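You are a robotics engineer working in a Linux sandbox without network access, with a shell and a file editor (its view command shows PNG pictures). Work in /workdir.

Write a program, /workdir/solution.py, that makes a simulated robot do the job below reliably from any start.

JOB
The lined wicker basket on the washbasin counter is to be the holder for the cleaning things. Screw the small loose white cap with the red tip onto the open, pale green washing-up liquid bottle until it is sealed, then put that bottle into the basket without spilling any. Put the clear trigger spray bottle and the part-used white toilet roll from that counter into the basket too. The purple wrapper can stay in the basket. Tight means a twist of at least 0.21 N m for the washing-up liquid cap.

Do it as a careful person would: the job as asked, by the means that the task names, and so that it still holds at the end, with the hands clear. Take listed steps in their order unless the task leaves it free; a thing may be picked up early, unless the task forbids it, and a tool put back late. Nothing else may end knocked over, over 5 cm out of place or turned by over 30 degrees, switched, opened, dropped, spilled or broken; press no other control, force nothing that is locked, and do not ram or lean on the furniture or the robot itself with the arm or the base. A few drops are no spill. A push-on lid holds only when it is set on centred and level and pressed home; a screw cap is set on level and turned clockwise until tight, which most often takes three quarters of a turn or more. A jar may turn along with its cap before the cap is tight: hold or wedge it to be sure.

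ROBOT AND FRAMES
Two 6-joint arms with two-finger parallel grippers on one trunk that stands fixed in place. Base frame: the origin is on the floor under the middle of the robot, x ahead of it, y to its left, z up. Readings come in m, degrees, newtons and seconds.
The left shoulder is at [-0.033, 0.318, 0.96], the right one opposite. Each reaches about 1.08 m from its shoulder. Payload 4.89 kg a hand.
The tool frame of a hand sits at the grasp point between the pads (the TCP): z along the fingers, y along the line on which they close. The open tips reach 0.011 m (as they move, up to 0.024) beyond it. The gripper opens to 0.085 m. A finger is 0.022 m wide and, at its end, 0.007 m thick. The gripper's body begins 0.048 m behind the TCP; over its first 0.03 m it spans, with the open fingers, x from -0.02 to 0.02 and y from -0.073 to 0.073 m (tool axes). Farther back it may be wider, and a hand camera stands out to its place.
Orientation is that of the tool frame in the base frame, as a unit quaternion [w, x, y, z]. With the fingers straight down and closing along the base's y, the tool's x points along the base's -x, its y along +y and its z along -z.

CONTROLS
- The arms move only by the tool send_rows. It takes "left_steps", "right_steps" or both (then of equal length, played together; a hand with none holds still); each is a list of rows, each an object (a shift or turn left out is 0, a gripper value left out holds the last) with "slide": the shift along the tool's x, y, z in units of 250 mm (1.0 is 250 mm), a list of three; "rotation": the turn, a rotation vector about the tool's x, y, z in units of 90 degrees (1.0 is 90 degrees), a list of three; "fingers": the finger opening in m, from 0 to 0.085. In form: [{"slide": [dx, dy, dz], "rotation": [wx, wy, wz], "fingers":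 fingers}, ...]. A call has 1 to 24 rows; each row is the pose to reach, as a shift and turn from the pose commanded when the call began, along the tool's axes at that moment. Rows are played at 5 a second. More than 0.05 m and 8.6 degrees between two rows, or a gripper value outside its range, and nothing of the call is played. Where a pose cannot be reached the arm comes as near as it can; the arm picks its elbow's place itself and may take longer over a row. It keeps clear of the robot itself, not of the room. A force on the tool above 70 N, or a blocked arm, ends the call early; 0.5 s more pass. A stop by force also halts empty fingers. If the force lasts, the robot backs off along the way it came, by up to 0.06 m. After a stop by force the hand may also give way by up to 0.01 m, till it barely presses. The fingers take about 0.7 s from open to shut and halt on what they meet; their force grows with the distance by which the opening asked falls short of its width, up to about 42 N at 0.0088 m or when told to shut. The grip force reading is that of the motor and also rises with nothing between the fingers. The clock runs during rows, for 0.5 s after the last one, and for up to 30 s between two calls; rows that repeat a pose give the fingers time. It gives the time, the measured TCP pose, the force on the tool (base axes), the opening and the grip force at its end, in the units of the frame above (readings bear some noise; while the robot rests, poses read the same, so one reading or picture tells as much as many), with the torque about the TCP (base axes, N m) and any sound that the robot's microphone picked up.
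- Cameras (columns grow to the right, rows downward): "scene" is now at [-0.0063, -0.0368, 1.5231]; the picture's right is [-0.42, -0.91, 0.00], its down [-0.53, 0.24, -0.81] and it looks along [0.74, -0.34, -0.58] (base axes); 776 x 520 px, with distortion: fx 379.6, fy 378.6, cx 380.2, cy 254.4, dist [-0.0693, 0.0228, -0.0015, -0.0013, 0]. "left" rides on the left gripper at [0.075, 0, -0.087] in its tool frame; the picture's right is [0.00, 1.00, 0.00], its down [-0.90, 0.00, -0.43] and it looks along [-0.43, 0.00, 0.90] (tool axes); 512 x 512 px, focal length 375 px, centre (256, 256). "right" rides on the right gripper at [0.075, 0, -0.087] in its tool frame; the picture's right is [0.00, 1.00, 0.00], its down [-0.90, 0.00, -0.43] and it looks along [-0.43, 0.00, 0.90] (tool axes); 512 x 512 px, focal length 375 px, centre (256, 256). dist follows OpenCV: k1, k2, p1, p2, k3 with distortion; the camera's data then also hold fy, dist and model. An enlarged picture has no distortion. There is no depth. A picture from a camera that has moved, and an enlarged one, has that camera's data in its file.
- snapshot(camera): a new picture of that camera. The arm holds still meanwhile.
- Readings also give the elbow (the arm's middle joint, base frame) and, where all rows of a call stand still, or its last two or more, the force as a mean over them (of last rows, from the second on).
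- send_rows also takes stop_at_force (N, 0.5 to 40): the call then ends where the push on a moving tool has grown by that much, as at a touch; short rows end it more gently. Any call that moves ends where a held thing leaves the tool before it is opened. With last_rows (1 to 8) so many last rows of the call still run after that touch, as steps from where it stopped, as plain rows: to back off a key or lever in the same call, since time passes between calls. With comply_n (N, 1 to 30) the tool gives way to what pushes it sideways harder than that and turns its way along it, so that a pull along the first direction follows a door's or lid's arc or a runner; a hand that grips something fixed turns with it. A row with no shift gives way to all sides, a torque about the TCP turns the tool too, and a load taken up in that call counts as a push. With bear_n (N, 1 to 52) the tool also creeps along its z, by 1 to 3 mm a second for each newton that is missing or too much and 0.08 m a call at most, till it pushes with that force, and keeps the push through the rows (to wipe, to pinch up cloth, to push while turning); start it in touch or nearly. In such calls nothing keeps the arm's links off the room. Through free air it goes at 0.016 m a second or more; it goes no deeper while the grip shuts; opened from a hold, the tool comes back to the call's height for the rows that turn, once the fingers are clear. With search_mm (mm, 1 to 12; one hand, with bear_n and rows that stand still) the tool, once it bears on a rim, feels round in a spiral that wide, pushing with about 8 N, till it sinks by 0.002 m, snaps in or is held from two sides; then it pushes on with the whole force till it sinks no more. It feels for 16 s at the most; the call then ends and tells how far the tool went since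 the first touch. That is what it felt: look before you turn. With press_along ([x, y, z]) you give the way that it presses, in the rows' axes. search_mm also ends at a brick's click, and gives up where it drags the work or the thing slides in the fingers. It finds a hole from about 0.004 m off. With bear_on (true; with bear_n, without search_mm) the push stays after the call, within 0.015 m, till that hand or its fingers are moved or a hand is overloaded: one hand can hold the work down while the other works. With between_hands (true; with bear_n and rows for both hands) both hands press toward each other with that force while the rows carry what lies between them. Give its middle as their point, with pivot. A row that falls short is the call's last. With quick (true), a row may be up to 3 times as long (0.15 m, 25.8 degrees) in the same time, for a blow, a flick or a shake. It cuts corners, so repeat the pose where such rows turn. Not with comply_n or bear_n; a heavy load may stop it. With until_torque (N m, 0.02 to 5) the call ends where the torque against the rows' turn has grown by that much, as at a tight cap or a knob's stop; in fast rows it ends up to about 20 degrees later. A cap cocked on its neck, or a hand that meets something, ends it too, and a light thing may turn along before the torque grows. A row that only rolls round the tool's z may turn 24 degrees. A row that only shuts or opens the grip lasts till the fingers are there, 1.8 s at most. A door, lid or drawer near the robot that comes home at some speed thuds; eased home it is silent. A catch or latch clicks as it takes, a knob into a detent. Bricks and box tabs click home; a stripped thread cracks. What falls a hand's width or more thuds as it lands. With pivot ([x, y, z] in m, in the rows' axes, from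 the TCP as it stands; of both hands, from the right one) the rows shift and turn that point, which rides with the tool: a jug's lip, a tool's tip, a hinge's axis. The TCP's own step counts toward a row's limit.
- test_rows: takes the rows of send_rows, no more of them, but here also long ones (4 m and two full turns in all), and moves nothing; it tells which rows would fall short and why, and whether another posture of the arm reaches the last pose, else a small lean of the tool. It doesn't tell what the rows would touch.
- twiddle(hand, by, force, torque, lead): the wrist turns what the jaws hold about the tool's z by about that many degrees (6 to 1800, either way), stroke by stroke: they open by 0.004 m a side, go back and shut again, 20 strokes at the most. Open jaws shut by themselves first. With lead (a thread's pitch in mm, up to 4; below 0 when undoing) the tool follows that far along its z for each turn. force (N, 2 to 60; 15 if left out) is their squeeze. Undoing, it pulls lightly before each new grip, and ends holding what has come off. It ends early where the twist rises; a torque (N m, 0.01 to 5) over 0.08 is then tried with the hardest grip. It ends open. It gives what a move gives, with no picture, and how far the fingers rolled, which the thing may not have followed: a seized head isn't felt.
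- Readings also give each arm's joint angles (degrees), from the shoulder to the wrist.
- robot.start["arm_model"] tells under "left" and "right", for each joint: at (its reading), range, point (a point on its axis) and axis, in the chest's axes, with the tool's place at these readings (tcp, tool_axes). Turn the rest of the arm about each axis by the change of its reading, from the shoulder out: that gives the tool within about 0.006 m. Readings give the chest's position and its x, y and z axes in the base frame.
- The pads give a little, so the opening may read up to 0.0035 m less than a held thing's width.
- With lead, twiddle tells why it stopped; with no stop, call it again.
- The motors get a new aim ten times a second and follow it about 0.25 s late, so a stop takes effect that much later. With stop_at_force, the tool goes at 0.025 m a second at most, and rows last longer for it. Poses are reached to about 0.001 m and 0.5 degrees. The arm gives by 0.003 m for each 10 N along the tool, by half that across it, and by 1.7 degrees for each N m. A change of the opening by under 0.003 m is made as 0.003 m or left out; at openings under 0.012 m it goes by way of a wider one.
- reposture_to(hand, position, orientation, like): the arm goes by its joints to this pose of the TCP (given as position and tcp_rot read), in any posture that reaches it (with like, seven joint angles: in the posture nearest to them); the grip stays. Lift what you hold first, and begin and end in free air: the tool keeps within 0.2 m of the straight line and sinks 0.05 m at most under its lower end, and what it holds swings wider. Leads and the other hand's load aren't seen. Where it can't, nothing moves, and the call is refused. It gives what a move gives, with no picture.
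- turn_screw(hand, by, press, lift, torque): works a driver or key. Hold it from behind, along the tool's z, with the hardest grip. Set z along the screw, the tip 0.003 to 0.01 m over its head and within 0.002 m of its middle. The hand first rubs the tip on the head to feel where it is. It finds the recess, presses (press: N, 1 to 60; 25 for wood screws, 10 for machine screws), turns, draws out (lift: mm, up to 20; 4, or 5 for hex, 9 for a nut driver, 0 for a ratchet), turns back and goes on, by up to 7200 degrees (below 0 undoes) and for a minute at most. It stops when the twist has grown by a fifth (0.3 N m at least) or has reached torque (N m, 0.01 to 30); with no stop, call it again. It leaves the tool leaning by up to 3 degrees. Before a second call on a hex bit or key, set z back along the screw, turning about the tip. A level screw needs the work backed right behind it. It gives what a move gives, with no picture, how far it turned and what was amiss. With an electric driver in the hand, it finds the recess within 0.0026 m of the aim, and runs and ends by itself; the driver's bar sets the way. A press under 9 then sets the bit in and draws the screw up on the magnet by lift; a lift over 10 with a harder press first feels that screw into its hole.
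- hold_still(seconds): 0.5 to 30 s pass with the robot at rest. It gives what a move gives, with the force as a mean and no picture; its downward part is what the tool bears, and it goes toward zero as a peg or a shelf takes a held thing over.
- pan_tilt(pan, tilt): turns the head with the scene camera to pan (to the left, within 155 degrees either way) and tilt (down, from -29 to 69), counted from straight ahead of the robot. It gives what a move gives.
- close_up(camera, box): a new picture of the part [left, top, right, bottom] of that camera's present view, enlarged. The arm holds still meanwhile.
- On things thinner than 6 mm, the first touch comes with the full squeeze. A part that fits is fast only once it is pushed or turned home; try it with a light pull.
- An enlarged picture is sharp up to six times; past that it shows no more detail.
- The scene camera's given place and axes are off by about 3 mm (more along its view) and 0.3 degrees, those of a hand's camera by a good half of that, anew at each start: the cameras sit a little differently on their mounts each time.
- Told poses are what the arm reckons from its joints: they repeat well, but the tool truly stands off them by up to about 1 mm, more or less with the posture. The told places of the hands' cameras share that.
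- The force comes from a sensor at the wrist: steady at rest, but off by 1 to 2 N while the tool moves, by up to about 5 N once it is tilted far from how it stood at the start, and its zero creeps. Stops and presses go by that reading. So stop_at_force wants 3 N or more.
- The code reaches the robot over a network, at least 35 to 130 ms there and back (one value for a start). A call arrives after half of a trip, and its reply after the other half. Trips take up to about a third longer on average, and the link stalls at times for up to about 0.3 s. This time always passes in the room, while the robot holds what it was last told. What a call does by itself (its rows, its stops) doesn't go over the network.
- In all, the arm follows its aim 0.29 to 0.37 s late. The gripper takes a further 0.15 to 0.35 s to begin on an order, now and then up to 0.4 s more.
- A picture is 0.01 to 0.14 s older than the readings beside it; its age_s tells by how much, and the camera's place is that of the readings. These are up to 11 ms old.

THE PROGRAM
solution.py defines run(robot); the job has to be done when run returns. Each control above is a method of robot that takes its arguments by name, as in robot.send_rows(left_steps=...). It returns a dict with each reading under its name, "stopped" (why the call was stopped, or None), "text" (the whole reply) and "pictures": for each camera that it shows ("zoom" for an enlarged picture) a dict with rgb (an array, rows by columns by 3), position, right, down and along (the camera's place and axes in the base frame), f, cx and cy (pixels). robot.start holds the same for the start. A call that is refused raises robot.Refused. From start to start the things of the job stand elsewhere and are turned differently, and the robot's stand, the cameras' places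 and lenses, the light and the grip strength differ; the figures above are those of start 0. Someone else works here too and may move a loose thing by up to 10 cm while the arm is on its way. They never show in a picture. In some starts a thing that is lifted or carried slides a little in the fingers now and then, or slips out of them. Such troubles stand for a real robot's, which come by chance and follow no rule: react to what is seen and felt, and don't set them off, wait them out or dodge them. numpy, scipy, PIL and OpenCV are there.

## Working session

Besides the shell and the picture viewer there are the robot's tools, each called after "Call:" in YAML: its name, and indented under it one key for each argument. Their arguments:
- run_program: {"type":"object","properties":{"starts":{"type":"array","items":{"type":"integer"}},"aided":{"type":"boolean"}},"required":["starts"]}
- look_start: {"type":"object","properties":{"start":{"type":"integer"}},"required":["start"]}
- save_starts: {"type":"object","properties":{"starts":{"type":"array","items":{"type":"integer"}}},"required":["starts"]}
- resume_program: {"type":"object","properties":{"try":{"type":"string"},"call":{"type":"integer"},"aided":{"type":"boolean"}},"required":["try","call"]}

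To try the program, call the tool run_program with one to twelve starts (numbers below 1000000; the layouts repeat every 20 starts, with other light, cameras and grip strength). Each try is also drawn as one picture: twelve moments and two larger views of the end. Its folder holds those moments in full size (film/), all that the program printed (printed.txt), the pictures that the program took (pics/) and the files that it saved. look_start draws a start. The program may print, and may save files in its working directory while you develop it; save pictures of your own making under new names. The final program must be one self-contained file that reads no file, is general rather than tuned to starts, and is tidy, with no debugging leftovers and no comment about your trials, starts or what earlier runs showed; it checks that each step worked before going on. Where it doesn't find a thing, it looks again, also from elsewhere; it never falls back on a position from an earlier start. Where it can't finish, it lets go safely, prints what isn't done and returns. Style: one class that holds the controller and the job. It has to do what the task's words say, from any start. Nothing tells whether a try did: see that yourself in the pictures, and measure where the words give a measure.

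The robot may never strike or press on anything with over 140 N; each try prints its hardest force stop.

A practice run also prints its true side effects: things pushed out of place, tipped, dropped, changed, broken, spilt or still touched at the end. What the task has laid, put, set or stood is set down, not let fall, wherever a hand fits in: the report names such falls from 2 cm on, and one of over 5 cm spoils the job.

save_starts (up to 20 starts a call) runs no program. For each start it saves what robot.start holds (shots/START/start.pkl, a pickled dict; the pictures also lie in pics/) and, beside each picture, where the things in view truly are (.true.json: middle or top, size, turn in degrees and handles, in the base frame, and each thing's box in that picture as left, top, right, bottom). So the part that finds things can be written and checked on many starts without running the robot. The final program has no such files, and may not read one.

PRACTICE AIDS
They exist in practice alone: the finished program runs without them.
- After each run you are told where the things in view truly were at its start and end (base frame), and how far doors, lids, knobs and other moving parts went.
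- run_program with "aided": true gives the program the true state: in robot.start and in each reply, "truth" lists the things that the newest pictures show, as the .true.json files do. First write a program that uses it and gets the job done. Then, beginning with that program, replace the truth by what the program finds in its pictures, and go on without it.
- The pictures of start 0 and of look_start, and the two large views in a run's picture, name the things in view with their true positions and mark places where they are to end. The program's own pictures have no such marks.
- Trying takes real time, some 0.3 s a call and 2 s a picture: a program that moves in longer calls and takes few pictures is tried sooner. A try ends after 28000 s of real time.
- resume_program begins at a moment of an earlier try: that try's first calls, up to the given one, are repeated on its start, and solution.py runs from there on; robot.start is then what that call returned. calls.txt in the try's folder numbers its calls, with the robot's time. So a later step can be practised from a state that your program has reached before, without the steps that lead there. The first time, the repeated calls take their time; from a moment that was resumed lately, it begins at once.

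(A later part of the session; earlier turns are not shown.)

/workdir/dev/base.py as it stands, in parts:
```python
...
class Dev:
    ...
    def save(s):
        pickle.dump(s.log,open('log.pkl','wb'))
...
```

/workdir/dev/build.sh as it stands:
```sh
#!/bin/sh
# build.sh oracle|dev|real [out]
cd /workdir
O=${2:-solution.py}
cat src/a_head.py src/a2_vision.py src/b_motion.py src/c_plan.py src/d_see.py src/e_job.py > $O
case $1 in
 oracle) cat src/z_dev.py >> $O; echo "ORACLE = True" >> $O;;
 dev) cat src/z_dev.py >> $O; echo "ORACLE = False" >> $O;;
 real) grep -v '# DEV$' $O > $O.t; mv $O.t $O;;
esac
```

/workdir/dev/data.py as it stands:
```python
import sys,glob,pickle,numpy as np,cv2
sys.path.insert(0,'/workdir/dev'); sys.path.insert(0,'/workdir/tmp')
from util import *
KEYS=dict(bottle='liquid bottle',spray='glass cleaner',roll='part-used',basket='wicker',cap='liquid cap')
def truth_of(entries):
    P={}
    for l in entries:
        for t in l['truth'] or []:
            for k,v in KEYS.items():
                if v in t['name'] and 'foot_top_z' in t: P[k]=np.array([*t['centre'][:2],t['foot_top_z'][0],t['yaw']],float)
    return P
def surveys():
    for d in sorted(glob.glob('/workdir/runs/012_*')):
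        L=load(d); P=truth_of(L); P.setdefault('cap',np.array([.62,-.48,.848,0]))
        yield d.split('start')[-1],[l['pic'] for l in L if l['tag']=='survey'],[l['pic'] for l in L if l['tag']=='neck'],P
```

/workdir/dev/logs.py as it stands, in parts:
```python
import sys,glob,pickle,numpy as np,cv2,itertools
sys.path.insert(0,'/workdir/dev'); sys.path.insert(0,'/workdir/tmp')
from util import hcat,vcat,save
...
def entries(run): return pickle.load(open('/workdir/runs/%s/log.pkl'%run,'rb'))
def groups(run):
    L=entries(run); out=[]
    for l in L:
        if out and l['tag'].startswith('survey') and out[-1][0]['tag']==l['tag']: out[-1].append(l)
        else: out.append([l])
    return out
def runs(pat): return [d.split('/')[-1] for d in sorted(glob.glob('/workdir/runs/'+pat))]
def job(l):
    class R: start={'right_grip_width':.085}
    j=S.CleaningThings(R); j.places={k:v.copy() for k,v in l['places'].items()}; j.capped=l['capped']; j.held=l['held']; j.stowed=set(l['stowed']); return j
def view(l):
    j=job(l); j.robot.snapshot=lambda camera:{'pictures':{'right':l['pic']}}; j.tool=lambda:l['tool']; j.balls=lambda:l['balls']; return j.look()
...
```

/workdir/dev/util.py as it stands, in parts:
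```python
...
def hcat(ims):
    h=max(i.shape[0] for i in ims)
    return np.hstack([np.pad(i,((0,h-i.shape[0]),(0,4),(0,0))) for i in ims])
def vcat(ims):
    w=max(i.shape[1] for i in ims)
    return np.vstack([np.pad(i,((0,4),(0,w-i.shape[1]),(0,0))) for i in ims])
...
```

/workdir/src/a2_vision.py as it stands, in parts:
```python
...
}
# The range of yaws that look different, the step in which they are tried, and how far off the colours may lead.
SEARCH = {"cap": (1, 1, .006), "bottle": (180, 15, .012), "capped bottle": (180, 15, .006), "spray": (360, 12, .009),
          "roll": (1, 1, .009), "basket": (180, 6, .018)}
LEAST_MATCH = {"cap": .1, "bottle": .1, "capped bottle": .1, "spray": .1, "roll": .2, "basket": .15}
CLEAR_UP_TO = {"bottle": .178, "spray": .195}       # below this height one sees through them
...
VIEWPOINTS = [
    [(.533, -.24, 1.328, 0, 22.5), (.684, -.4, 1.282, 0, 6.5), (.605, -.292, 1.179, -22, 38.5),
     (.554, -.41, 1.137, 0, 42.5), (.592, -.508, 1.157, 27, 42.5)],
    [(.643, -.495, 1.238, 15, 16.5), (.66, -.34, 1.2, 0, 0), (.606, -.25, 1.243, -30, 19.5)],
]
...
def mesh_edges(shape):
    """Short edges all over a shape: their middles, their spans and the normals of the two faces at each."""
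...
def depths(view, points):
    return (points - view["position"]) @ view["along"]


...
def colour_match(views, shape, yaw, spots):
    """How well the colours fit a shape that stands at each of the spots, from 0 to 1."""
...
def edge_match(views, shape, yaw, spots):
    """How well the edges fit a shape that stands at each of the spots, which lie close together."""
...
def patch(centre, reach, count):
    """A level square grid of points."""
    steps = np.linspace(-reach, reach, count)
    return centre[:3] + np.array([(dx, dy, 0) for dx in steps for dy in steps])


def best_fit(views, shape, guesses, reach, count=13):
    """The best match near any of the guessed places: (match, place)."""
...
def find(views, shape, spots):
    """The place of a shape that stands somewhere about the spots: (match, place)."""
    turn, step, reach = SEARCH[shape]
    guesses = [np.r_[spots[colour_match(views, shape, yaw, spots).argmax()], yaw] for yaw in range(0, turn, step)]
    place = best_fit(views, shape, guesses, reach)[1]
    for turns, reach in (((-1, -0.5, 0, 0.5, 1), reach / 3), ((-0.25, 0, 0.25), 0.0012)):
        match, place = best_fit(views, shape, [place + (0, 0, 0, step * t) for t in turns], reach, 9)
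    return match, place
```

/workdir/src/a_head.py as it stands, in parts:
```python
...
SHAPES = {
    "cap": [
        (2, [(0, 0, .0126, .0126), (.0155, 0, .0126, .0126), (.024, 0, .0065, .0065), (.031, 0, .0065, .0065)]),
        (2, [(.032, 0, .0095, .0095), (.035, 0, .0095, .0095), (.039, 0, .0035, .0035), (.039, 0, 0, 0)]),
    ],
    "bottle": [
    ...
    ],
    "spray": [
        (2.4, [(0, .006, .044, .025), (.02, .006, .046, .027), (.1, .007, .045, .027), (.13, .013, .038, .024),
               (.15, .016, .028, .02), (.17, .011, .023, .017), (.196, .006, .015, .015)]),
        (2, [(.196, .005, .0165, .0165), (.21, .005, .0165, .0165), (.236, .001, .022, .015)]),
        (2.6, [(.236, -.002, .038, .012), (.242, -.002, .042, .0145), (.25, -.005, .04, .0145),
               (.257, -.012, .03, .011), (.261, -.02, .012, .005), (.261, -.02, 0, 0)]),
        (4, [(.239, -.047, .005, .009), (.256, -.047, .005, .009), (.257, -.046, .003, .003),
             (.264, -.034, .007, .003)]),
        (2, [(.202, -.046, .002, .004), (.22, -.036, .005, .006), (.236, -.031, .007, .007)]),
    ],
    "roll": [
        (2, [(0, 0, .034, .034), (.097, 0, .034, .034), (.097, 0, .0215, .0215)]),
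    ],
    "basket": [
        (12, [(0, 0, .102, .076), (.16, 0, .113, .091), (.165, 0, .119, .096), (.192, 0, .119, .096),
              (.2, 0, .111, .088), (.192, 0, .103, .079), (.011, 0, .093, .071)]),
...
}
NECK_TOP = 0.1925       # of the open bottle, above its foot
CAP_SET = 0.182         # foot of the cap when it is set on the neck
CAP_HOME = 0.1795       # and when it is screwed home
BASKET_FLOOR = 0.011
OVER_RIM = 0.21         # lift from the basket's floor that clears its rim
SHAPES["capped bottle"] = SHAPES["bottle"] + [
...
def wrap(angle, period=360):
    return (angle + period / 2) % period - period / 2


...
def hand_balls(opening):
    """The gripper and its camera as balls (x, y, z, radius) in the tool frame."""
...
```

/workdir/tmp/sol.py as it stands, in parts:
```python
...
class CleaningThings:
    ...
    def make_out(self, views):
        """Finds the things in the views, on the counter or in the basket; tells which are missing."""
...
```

View /workdir/tmp/a.png

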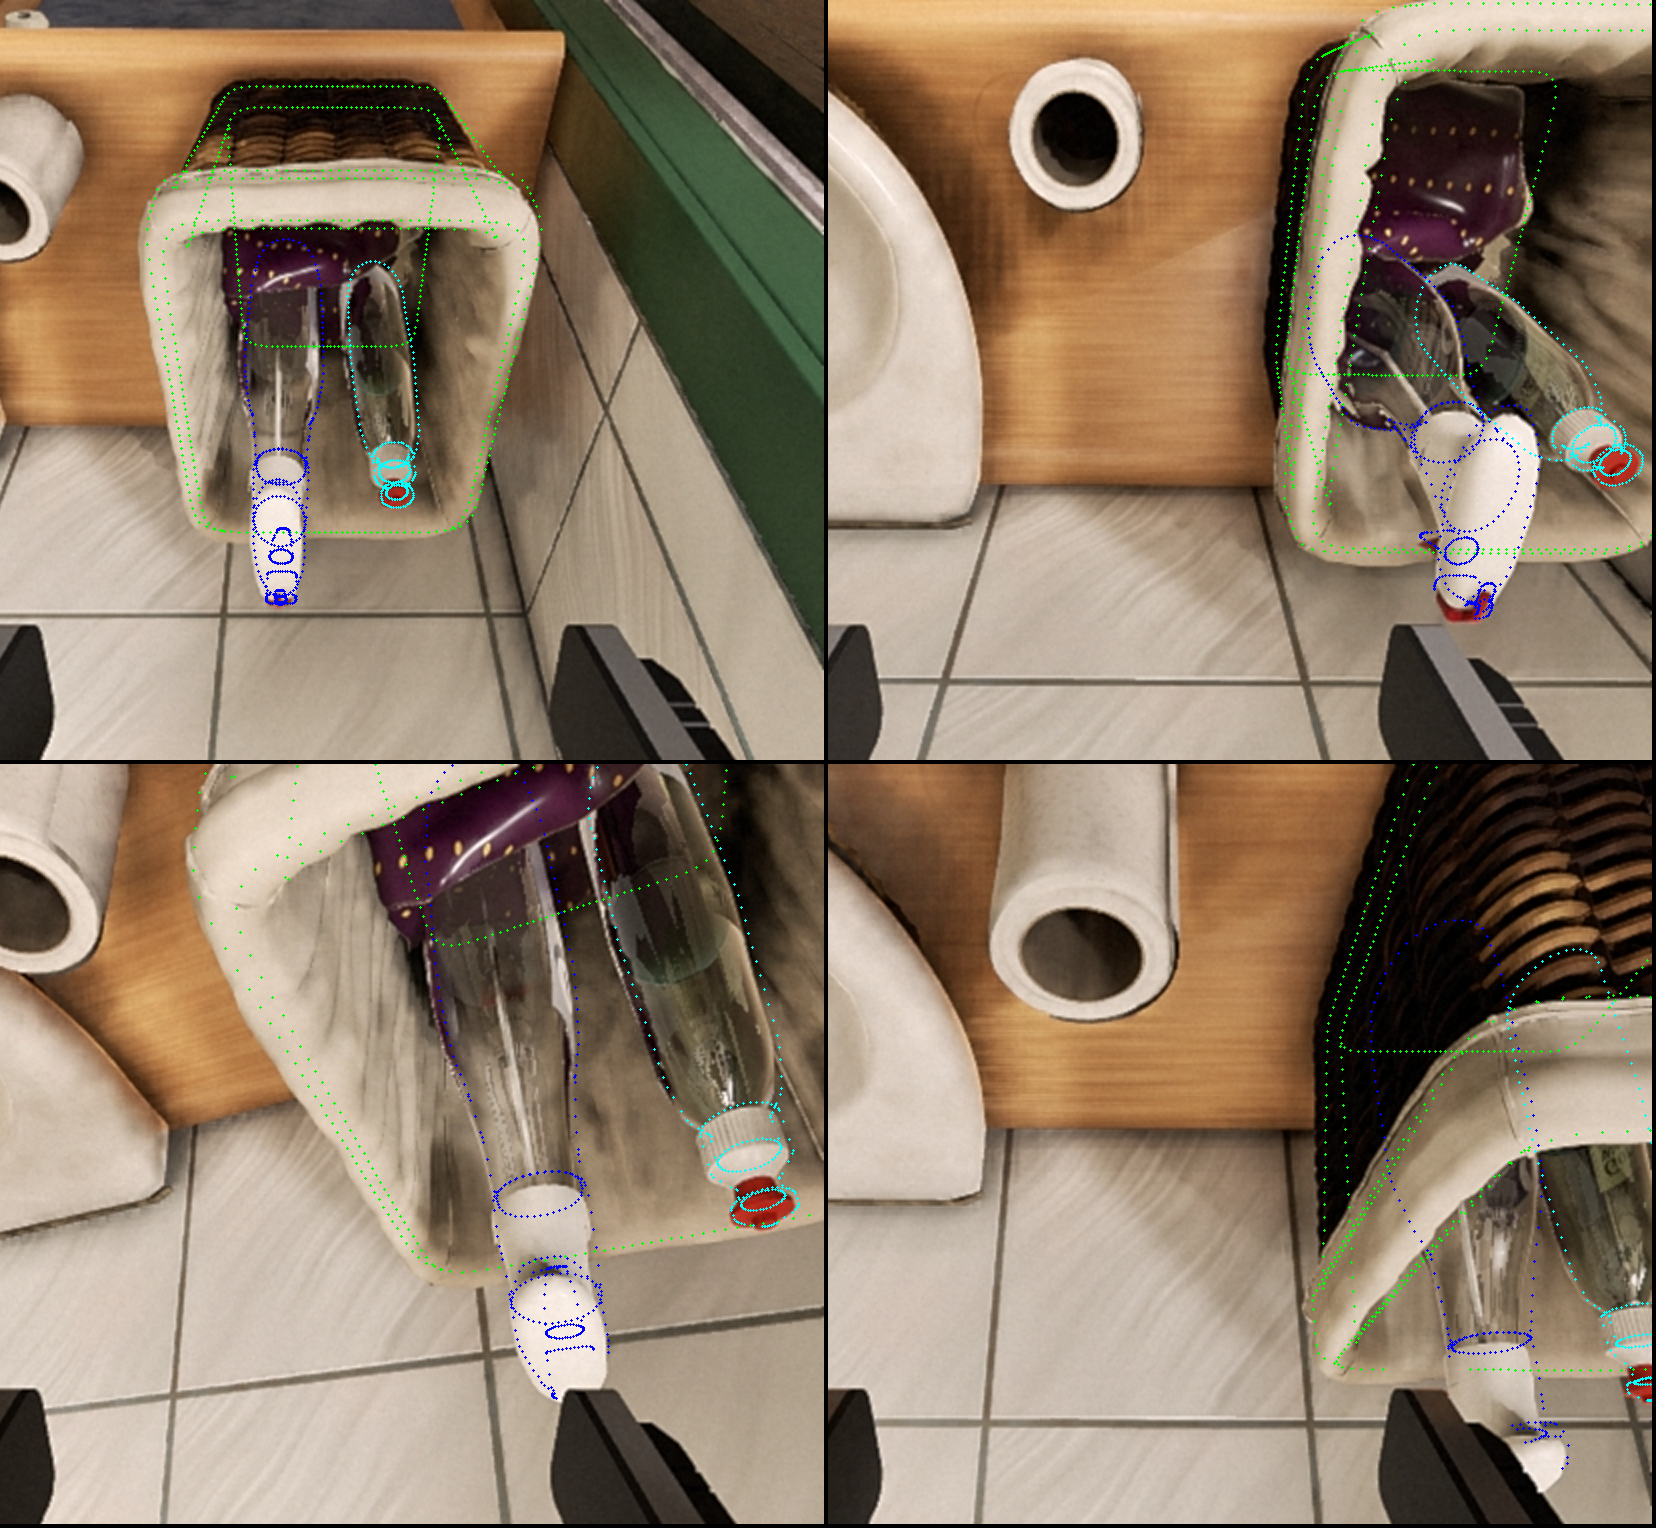

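```bash
cd /workdir && cat > dev/sets.py <<'E'
"""survey sets with truth: (name, capped, views, truth)"""
from logs import *
import data
def tool_of(pic):
    y=np.array(pic['right']); a=np.array(pic['along']); d=np.array(pic['down']); t=np.radians(25.46)
    z=a*np.cos(t)-d*np.sin(t); x=np.cross(y,z); R=np.column_stack([x,y,z]); return pic['position']-R@S.CAMERA,R
def old_sets():
    for s,V,N,P in data.surveys():
        yield s,False,[view(dict(pic=p,tool=tool_of(p),balls=S.hand_balls(.085),places={},capped=False,held=None,stowed=())) for p in V],P
def new_sets(pat,first=False,most=99):
    for r in runs(pat):
        last=None; n=0
        for g in groups(r):
            if g[0]['tag'].startswith('survey') and len(g)>=5:
                T=dict(g[-1]['true']); key=np.r_[g[0]['capped'],np.concatenate([T[k][:2] for k in sorted(T)])]
                if last is not None and len(last)==len(key) and abs(key-last).max()<.02: continue
                last=key
                if not g[0]['capped']: T['cap']=np.array([.62,-.48,.848,0])
                yield r[4:].replace('start','')+g[0]['tag'][6:].rjust(3,'.'),g[0]['capped'],[view(l) for l in g[:len(S.VIEWPOINTS[0])]],T
                n+=1
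                if first or n>=most: break
E
cat > tmp/tune.py <<'E'
import sys,time; sys.path.insert(0,'/workdir/dev')
from sets import *
name=sys.argv[1]
D=list(old_sets())+list(new_sets('020_*',first=True))
parts=[[sq,np.array(r,float)] for sq,r in S.SHAPES[name]]
def score():
    S.SHAPES[name]=[(sq,[tuple(x) for x in r]) for sq,r in parts]; S.mesh_edges.cache_clear()
    t=0
    for s,c,W,P in D:
        m=S.edge_match(W,name,P[name][3],S.patch(P[name],.0015,3)); t+=.5*m.mean()+.5*m.max()
    return t/len(D)
best=score(); print(best)
for step in (.003,.002,.001,.001):
    for p in parts:
        r=p[1]; r0=r.copy()
        for i in range(len(r)):
            for c in ((0,2,3) if name!='spray' else (0,1,2,3)):
                if (c==0 and r[i,0]==0) or (c>1 and r[i,c]<=.003) or (name=='basket' and i==len(r)-1): continue
                for d in (step,-step):
                    r[i,c]+=d; s=score()
                    if s>best+3e-4: best=s; break
                    r[i,c]-=d
        if name=='basket':
            for f in (.8,1.25):
                p[0]*=f; s=score()
                if s>best: best=s; break
                p[0]/=f
    print(step,round(best,4),[(round(sq,1),np.round(r,4).tolist()) for sq,r in parts],flush=True)
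E
(OMP_NUM_THREADS=1 timeout 560 python3 tmp/tune.py basket > tmp/t1.txt &  OMP_NUM_THREADS=1 timeout 560 python3 tmp/tune.py spray > tmp/t2.txt; wait); cat tmp/t1.txt tmp/t2.txt
```

```text
0.2830256197222521
0.003 0.3367 [(9.6, [[0.0, 0.0, 0.105, 0.079], [0.163, 0.0, 0.116, 0.091], [0.162, 0.0, 0.119, 0.096], [0.195, 0.0, 0.122, 0.096], [0.203, 0.0, 0.111, 0.091], [0.192, 0.0, 0.103, 0.079], [0.011, 0.0, 0.093, 0.071]])]
0.002 0.3631 [(7.7, [[0.0, 0.0, 0.105, 0.081], [0.161, 0.0, 0.118, 0.093], [0.162, 0.0, 0.119, 0.098], [0.195, 0.0, 0.122, 0.096], [0.203, 0.0, 0.111, 0.093], [0.192, 0.0, 0.103, 0.079], [0.011, 0.0, 0.093, 0.071]])]
0.001 0.3719 [(7.7, [[0.0, 0.0, 0.105, 0.081], [0.161, 0.0, 0.118, 0.094], [0.162, 0.0, 0.119, 0.098], [0.195, 0.0, 0.122, 0.097], [0.203, 0.0, 0.112, 0.094], [0.191, 0.0, 0.103, 0.079], [0.011, 0.0, 0.093, 0.071]])]
0.001 0.3729 [(7.7, [[0.0, 0.0, 0.105, 0.081], [0.161, 0.0, 0.118, 0.095], [0.162, 0.0, 0.119, 0.098], [0.195, 0.0, 0.122, 0.097], [0.203, 0.0, 0.112, 0.094], [0.191, 0.0, 0.103, 0.079], [0.011, 0.0, 0.093, 0.071]])]
0.28015575864015585
0.003 0.3263 [(2.4, [[0.0, 0.006, 0.041, 0.025], [0.02, 0.009, 0.043, 0.027], [0.097, 0.007, 0.045, 0.027], [0.127, 0.013, 0.038, 0.024], [0.15, 0.016, 0.028, 0.02], [0.167, 0.011, 0.02, 0.014], [0.199, 0.003, 0.015, 0.015]]), (2, [[0.199, 0.005, 0.0165, 0.0165], [0.21, 0.005, 0.0165, 0.0165], [0.239, 0.001, 0.025, 0.012]]), (2.6, [[0.239, -0.005, 0.035, 0.009], [0.242, -0.005, 0.042, 0.0145], [0.25, -0.005, 0.04, 0.0145], [0.257, -0.012, 0.03, 0.011], [0.261, -0.02, 0.012, 0.008], [0.261, -0.02, 0.0, 0.0]]), (4, [[0.242, -0.047, 0.005, 0.009], [0.253, -0.047, 0.005, 0.009], [0.257, -0.046, 0.003, 0.003], [0.264, -0.034, 0.007, 0.003]]), (2, [[0.205, -0.046, 0.002, 0.004], [0.22, -0.036, 0.005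, 0.006], [0.236, -0.031, 0.007, 0.004]])]
0.002 0.3333 [(2.4, [[0.0, 0.006, 0.039, 0.023], [0.018, 0.009, 0.043, 0.027], [0.097, 0.007, 0.045, 0.027], [0.127, 0.013, 0.038, 0.024], [0.148, 0.016, 0.028, 0.02], [0.167, 0.011, 0.02, 0.016], [0.199, 0.003, 0.015, 0.015]]), (2, [[0.199, 0.005, 0.0145, 0.0165], [0.208, 0.005, 0.0165, 0.0165], [0.239, 0.001, 0.025, 0.01]]), (2.6, [[0.239, -0.005, 0.033, 0.009], [0.242, -0.005, 0.042, 0.0145], [0.25, -0.005, 0.04, 0.0145], [0.259, -0.012, 0.03, 0.011], [0.261, -0.022, 0.012, 0.008], [0.261, -0.02, 0.0, 0.0]]), (4, [[0.242, -0.047, 0.005, 0.009], [0.253, -0.047, 0.005, 0.007], [0.257, -0.046, 0.003, 0.003], [0.264, -0.034, 0.007, 0.003]]), (2, [[0.205, -0.046, 0.002, 0.004], [0.22, -0.036, 0.005, 0.006], [0.236, -0.031, 0.007, 0.004]])]
0.001 0.3395 [(2.4, [[0.0, 0.007, 0.039, 0.023], [0.018, 0.009, 0.043, 0.027], [0.097, 0.008, 0.045, 0.027], [0.127, 0.013, 0.038, 0.024], [0.148, 0.016, 0.028, 0.02], [0.167, 0.012, 0.02, 0.016], [0.198, 0.003, 0.014, 0.014]]), (2, [[0.199, 0.005, 0.0145, 0.0165], [0.208, 0.005, 0.0165, 0.0165], [0.239, 0.001, 0.025, 0.01]]), (2.6, [[0.239, -0.005, 0.033, 0.009], [0.242, -0.005, 0.042, 0.0145], [0.25, -0.005, 0.041, 0.0145], [0.259, -0.012, 0.03, 0.011], [0.262, -0.022, 0.012, 0.008], [0.261, -0.02, 0.0, 0.0]]), (4, [[0.242, -0.047, 0.004, 0.008], [0.254, -0.047, 0.005, 0.007], [0.258, -0.046, 0.003, 0.003], [0.264, -0.034, 0.007, 0.003]]), (2, [[0.205, -0.046, 0.002, 0.004], [0.22, -0.036, 0.005, 0.006], [0.236, -0.031, 0.007, 0.004]])]
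0.001 0.3409 [(2.4, [[0.0, 0.007, 0.039, 0.023], [0.018, 0.009, 0.043, 0.028], [0.097, 0.008, 0.045, 0.027], [0.127, 0.013, 0.038, 0.024], [0.148, 0.016, 0.028, 0.02], [0.167, 0.012, 0.02, 0.016], [0.198, 0.003, 0.014, 0.014]]), (2, [[0.199, 0.005, 0.0145, 0.0165], [0.208, 0.005, 0.0165, 0.0165], [0.239, 0.001, 0.025, 0.01]]), (2.6, [[0.239, -0.005, 0.033, 0.009], [0.242, -0.004, 0.041, 0.0145], [0.25, -0.005, 0.041, 0.0145], [0.259, -0.012, 0.03, 0.011], [0.262, -0.022, 0.012, 0.008], [0.261, -0.02, 0.0, 0.0]]), (4, [[0.242, -0.047, 0.004, 0.008], [0.255, -0.047, 0.005, 0.007], [0.258, -0.046, 0.003, 0.003], [0.264, -0.034, 0.007, 0.003]]), (2, [[0.205, -0.046, 0.002, 0.004], [0.22, -0.036, 0.005, 0.006], [0.236, -0.031, 0.007, 0.004]])]
```

```bash
cd /workdir && python3 - <<'E'
s=open('src/a_head.py').read()
a=s.index('    "spray": [\n');b=s.index('    "roll": [\n')
s=s[:a]+'''    "spray": [
        (2.4, [(0, .007, .04, .023), (.018, .008, .044, .0275), (.097, .008, .045, .027), (.127, .013, .038, .024),
               (.148, .016, .028, .02), (.167, .012, .02, .016), (.198, .004, .014, .014)]),
        (2, [(.199, .004, .0155, .016), (.209, .004, .016, .016), (.239, .001, .025, .011)]),
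        (2.6, [(.239, -.005, .034, .01), (.242, -.004, .042, .0145), (.25, -.005, .041, .0145),
               (.259, -.012, .03, .011), (.262, -.021, .012, .007), (.262, -.021, 0, 0)]),
        (4, [(.241, -.047, .005, .008), (.255, -.047, .005, .008), (.258, -.046, .003, .003),
             (.264, -.034, .007, .003)]),
        (2, [(.204, -.046, .002, .004), (.22, -.036, .005, .006), (.236, -.031, .007, .005)]),
    ],
'''+s[b:]
a=s.index('        (12, [(0, 0, .102');b=s.index('    ],\n}\nNECK_TOP')
s=s[:a]+'''        (8, [(0, 0, .105, .081), (.161, 0, .118, .094), (.162, 0, .119, .098), (.195, 0, .122, .097),
             (.203, 0, .112, .093), (.191, 0, .103, .079), (.011, 0, .093, .071)]),
'''+s[b:]
s=s.replace("OVER_RIM = 0.21 ","OVER_RIM = 0.215")
open('src/a_head.py','w').write(s)
s=open('src/a2_vision.py').read()
a=s.index('# The range of yaws');b=s.index('LEAST_MATCH')
s=s[:a]+'''# The range of yaws that look different, the step in which they are tried, how far off the colours may lead,
# and how many places of fitting colour are looked into.
SEARCH = {"cap": (1, 1, .006, 3), "bottle": (180, 15, .012, 2), "capped bottle": (180, 15, .006, 3),
          "spray": (360, 12, .009, 2), "roll": (1, 1, .009, 3), "basket": (180, 6, .018, 1)}
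'''+s[b:]
a=s.index('    turn, step, reach = SEARCH');b=s.index('    place = best_fit(views, shape, guesses, reach)[1]')
s=s[:a]+'''    turn, step, reach, peaks = SEARCH[shape]
    guesses = []
    for yaw in range(0, turn, step):
        match = colour_match(views, shape, yaw, spots)
        for _ in range(peaks):
            guesses.append(np.r_[spots[match.argmax()], yaw])
            match[np.linalg.norm(spots - guesses[-1][:3], axis=1) < 0.03] = -1
'''+s[b:]
s=s.replace("(.592, -.508, 1.157, 27, 42.5)],","(.592, -.508, 1.157, 27, 42.5), (.68, -.5, 1.21, 55, 30)],")
open('src/a2_vision.py','w').write(s)
E
dev/build.sh dev tmp/sol.py
cat > dev/evalsets.py <<'E'
import sys,time; sys.path.insert(0,'/workdir/dev')
from sets import *
D=old_sets() if sys.argv[1]=='old' else new_sets(sys.argv[1],most=int(sys.argv[2]) if len(sys.argv)>2 else 99)
for s,c,W,P in D:
    j=job(dict(places={},capped=c,held=None,stowed=())); o=['%9s'%s]; t=time.time()
    j.note=lambda k,m,p:o.append('%s %5.1f %5.1f %4.0f m%.2f'%(k[:3]+('*' if p[2]>.85 else ' '),*(p-P[k])[:2]*1e3,S.wrap((p-P[k])[3],S.SEARCH[k][0]),m))
    j.make_out(W); print('|'.join(o),'%.0fs'%(time.time()-t),flush=True)
E
export OMP_NUM_THREADS=1; (python3 dev/evalsets.py old > tmp/t1.txt & python3 dev/evalsets.py '020_*' > tmp/t2.txt; wait); cat tmp/t1.txt tmp/t2.txt
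```

```text
      104|bas   -3.3  -2.1    2 m0.45|rol   -3.5   0.5    0 m0.71|spr   -1.7   0.1    1 m0.27|bot   -2.9   0.4    4 m0.33|cap   -3.0   1.0   -0 m0.36 9s
     1054|bas    2.9  -2.9    0 m0.50|rol    1.8  -2.3    0 m0.75|spr    0.3  -0.7   -1 m0.52|bot    3.3  -1.0  -12 m0.34|cap    2.2  -2.5   -0 m0.39 9s
       20|bas   -1.9   0.1    2 m0.47|rol   -3.0   1.5    0 m0.68|spr   -2.2   1.5    1 m0.38|bot   -4.4   2.7   -5 m0.40|cap   -3.5   4.0    0 m0.36 9s
     2026|bas    0.5   2.3    1 m0.43|rol   -1.3   2.0   -0 m0.82|spr    2.3   0.8   -2 m0.30|bot    1.3   0.0   -2 m0.50|cap   -1.5   2.0    0 m0.41 9s
     3047|bas    1.0  -0.9   -1 m0.44|rol   -1.0  -1.0   -0 m0.79|spr   -0.0  -1.0    0 m0.41|bot    1.3   0.0   -7 m0.30|cap   -2.0  -1.0   -0 m0.37 9s
    31417|bas   -2.6   1.1    0 m0.39|rol   -1.8   0.8    0 m0.69|spr   -0.9   1.9    1 m0.28|bot   -2.4   2.3   -5 m0.41|cap   -2.3   2.4    0 m0.38 9s
       41|bas    0.2  -1.1    0 m0.50|rol   -1.3  -0.0    0 m0.76|spr    0.1   1.3    0 m0.48|bot   -2.6   0.0    6 m0.45|cap   -1.2   0.5   -0 m0.40 9s
    50089|bas    4.4   1.0    0 m0.48|rol    3.0   1.6    0 m0.76|spr    3.8   1.3    1 m0.27|bot   -1.9   1.3   -7 m0.48|cap    3.2   0.8    0 m0.31 9s
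       62|bas   -0.4  -1.2    1 m0.45|rol   -1.0  -0.7   -0 m0.78|spr    2.2  -0.2   -2 m0.27|bot    1.0  -2.0    0 m0.46|cap   -1.7   0.3   -0 m0.41 9s
   700031|bas    0.7  -1.1    0 m0.50|rol   -0.4   2.0   -0 m0.63|spr    1.6   1.3    1 m0.25|bot   -1.4   0.7   -1 m0.50|cap    1.0   1.5   -0 m0.37 9s
       83|bas    1.5   0.0    0 m0.45|rol    0.5   0.8   -0 m0.80|spr    1.7   0.1   -1 m0.41|bot    1.3   1.4   -1 m0.47|cap    1.5   0.5   -0 m0.40 9s
   999999|bas    0.5  -1.1    0 m0.50|rol    0.7  -0.9   -0 m0.76|spr    3.9  -1.7   -1 m0.24|bot    0.8  -0.7   -6 m0.51|cap    0.0  -2.0    0 m0.33 9s
   200..0|bas    0.2  -1.1    0 m0.48|rol   -0.3   0.5    0 m0.76|spr   -0.3   1.5    1 m0.45|bot   -2.3   1.3   -5 m0.49|cap    0.5   1.0    0 m0.39 9s
   200..7|bas    0.2  -1.1    0 m0.48|rol   -0.3   0.8    0 m0.76|spr   -0.0   1.5    1 m0.49|bot   -1.2   1.8   -4 m0.54 9s
   200.14|bas    0.8  -0.8    0 m0.46|rol    0.0   0.5   -0 m0.77|spr    0.3   0.4   -2 m0.46|bot*   1.7   0.0    0 m0.50 9s
   200.21|bas    0.8  -0.8    0 m0.42|rol   -0.3   0.5    0 m0.76|spr*  -0.3  -0.3    1 m0.42|bot*   1.2  -0.8    8 m0.51 10s
   200.57|bas    1.1  -1.1    0 m0.43|rol    1.3   1.5    0 m0.71|spr*  -0.3  -0.3    1 m0.42|bot*   1.8  -0.5   -8 m0.50 10s
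   201..0|bas   -2.5  -0.2    0 m0.45|rol   -3.0  -0.2    0 m0.73|spr   -1.3   1.3    0 m0.51|bot   -2.2   0.3    6 m0.47|cap   -4.0   0.7   -0 m0.35 9s
   201..6|bas   -2.5  -0.2    0 m0.45|rol   -3.4   0.6    0 m0.72|spr   -1.0   1.5    0 m0.51|bot   -3.7   1.0   13 m0.53|cap   -3.5   1.0    0 m0.37 9s
   201.12|bas   -3.1  -0.5    0 m0.46|rol   -3.3   0.6   -0 m0.71|spr   -2.0   1.2    0 m0.50|bot   -4.3   0.3    9 m0.46|cap   -3.5   0.8   -0 m0.37 9s
   201.19|bas   -2.5  -0.8    0 m0.46|rol   -3.5   0.6   -0 m0.73|spr   -1.0   1.2    0 m0.52|bot   -2.8   0.5   -2 m0.46 9s
   201.26|bas   -3.4  -0.5    0 m0.43|rol   -4.0   0.6    0 m0.72|spr   -1.3   1.2    0 m0.51|bot*   0.8   2.5   -2 m0.52 10s
   202..0|bas    0.2  -0.3   -0 m0.45|rol   -1.6   0.1   -0 m0.82|spr    1.7  -1.1    1 m0.29|bot    0.4  -1.7   -4 m0.47|cap   -2.2   0.3   -0 m0.39 10s
   202.12|bas    0.2  -0.3   -0 m0.45|rol   -1.3   0.2    0 m0.82|spr    2.9  -0.0   -3 m0.21|bot    1.4   1.0    4 m0.48|cap   -2.5   0.3    0 m0.42 9s
   202.19|bas    1.1   0.0   -0 m0.45|rol   -1.2   0.5   -0 m0.81|spr    0.8   0.6    0 m0.22|bot    1.2   0.3  -13 m0.55 11s
   202.29|bas    0.5  -0.6   -0 m0.45|rol   -1.3   0.5   -0 m0.81|spr    1.5  -0.2    0 m0.24|bot*   2.2   3.4    5 m0.49 9s
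   202.36|bas   -0.1  -0.6   -0 m0.41|rol   -1.3   0.5    0 m0.82|spr*   3.1   2.4   -1 m0.20|bot*   1.3   4.5    1 m0.47 9s
   202.42|bas   -0.4  -0.9   -0 m0.42|rol   -0.3   0.0    0 m0.78|spr*   3.8   0.6    2 m0.20|bot*   0.5   4.5    1 m0.49 9s
   203..0|bas    1.8  -0.9    0 m0.43|rol    2.0   0.8   -0 m0.79|spr    0.3   0.8   -1 m0.44|bot   -0.6   1.4   -5 m0.48|cap    2.8   0.5   -0 m0.42 9s
   203..7|bas    1.8   0.3    0 m0.44|rol    2.0   0.5   -0 m0.80|spr   -0.0   0.8   -1 m0.47|bot    1.0   1.7   -5 m0.50 9s
   203.14|bas    1.8  -0.6    0 m0.44|rol    2.0   0.5    0 m0.79|spr    0.1   0.8   -1 m0.48|bot*   1.5  -0.5   15 m0.42 9s
   203.21|bas    1.8  -0.3    0 m0.41|rol    2.0   0.5   -0 m0.79|spr*  -0.5  -1.8    0 m0.40|bot*   0.9  -1.3   15 m0.34 9s
   204..0|bas    1.8   0.3    0 m0.44|rol    1.3   1.8    0 m0.81|spr    3.5   1.1    1 m0.29|bot    2.6   1.7    0 m0.37|cap    2.0   2.0   -0 m0.36 9s
   204..7|bas    2.1   0.3    0 m0.45|rol    1.5   1.5   -0 m0.82|spr    3.2   0.8    1 m0.26|bot    2.0   2.2   -3 m0.47 8s
   204.12|bas    3.0   0.6    0 m0.45|rol    1.3   1.5   -0 m0.82|spr    3.4   0.8    1 m0.26|bot   -0.2   0.8    8 m0.44 9s
   204.25|bas    2.7   0.3    0 m0.43|rol    1.5   1.5    0 m0.81|spr    3.2   0.8    1 m0.25|bot*   2.2   2.2   -2 m0.51 9s
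   204.32|bas    0.9   0.3    2 m0.41|rol    1.3   1.2    0 m0.81|spr*   3.5   1.5    0 m0.26|bot*   3.4   2.6   -2 m0.49 9s
   205..0|bas   -0.4  -2.6    0 m0.46|rol   -0.5  -1.8   -0 m0.77|spr    0.1  -2.6    1 m0.29|bot   -2.4  -1.7   -5 m0.41|cap   -2.5  -1.7   -0 m0.39 9s
   205..7|bas    0.5  -2.3    0 m0.47|rol   -0.3  -1.9    0 m0.76|spr    1.3  -2.6   -1 m0.23|bot   -2.3  -2.7   -5 m0.46 11s
   205.16|bas    0.2  -2.6    0 m0.46|rol    0.0  -1.9    0 m0.77|spr    1.8  -2.6   -1 m0.23|bot   -0.5  -3.5   -5 m0.47 11s
   205.24|bas   -0.4  -2.6    0 m0.46|rol   -0.2  -1.9   -0 m0.77|spr    1.3  -3.3    2 m0.23|bot   -1.8  -2.0  -14 m0.41 11s
   205.34|bas    0.5  -2.6    0 m0.44|rol   -0.2  -1.8    0 m0.77|spr* -40.0 217.3   59 m0.11|bot*   1.7  -0.5   -6 m0.44 9s
   205.41|bas   -0.1  -2.9    0 m0.43|rol   -0.2  -1.2    0 m0.78|spr*   3.5  -1.3    0 m0.28|bot*   1.0  -1.0    2 m0.51 9s
   205.47|bas   -0.4  -2.6    0 m0.44|rol   -1.1  -1.7    0 m0.72|spr*   3.5  -1.4    0 m0.28|bot*   1.0  -1.5    2 m0.50 9s
```

```bash
cd /workdir && cat > tmp/v.py <<'E'
import sys; sys.path.insert(0,'/workdir/dev')
from logs import *
rows=[]
for r in runs('020_*'):
    L=[l for l in entries(r) if l['tag'].startswith('confirm')]
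    pick=[[l for l in L if l['tag']=='confirm:cap'][0],[l for l in L if l['held'] and l['held'][0]=='cap'][0],[l for l in L if l['tag']=='confirm:roll'][0],[l for l in L if l['tag']=='confirm:basket'][0],[l for l in L if l['tag']=='confirm:spray'][-1]]
    ims=[]
    for l in pick:
        n=l['tag'][8:]; j=job(l); v=view(l); t=l['true'].get(n,np.array([.62,-.48,.848,0]))
        ims.append(cv2.resize(v['rgb'],None,fx=.75,fy=.75,interpolation=cv2.INTER_AREA))
    rows.append(hcat(ims))
save('tmp/a.png',vcat(rows[:4]))
E
python3 tmp/v.py
```

```text
(no output)
```

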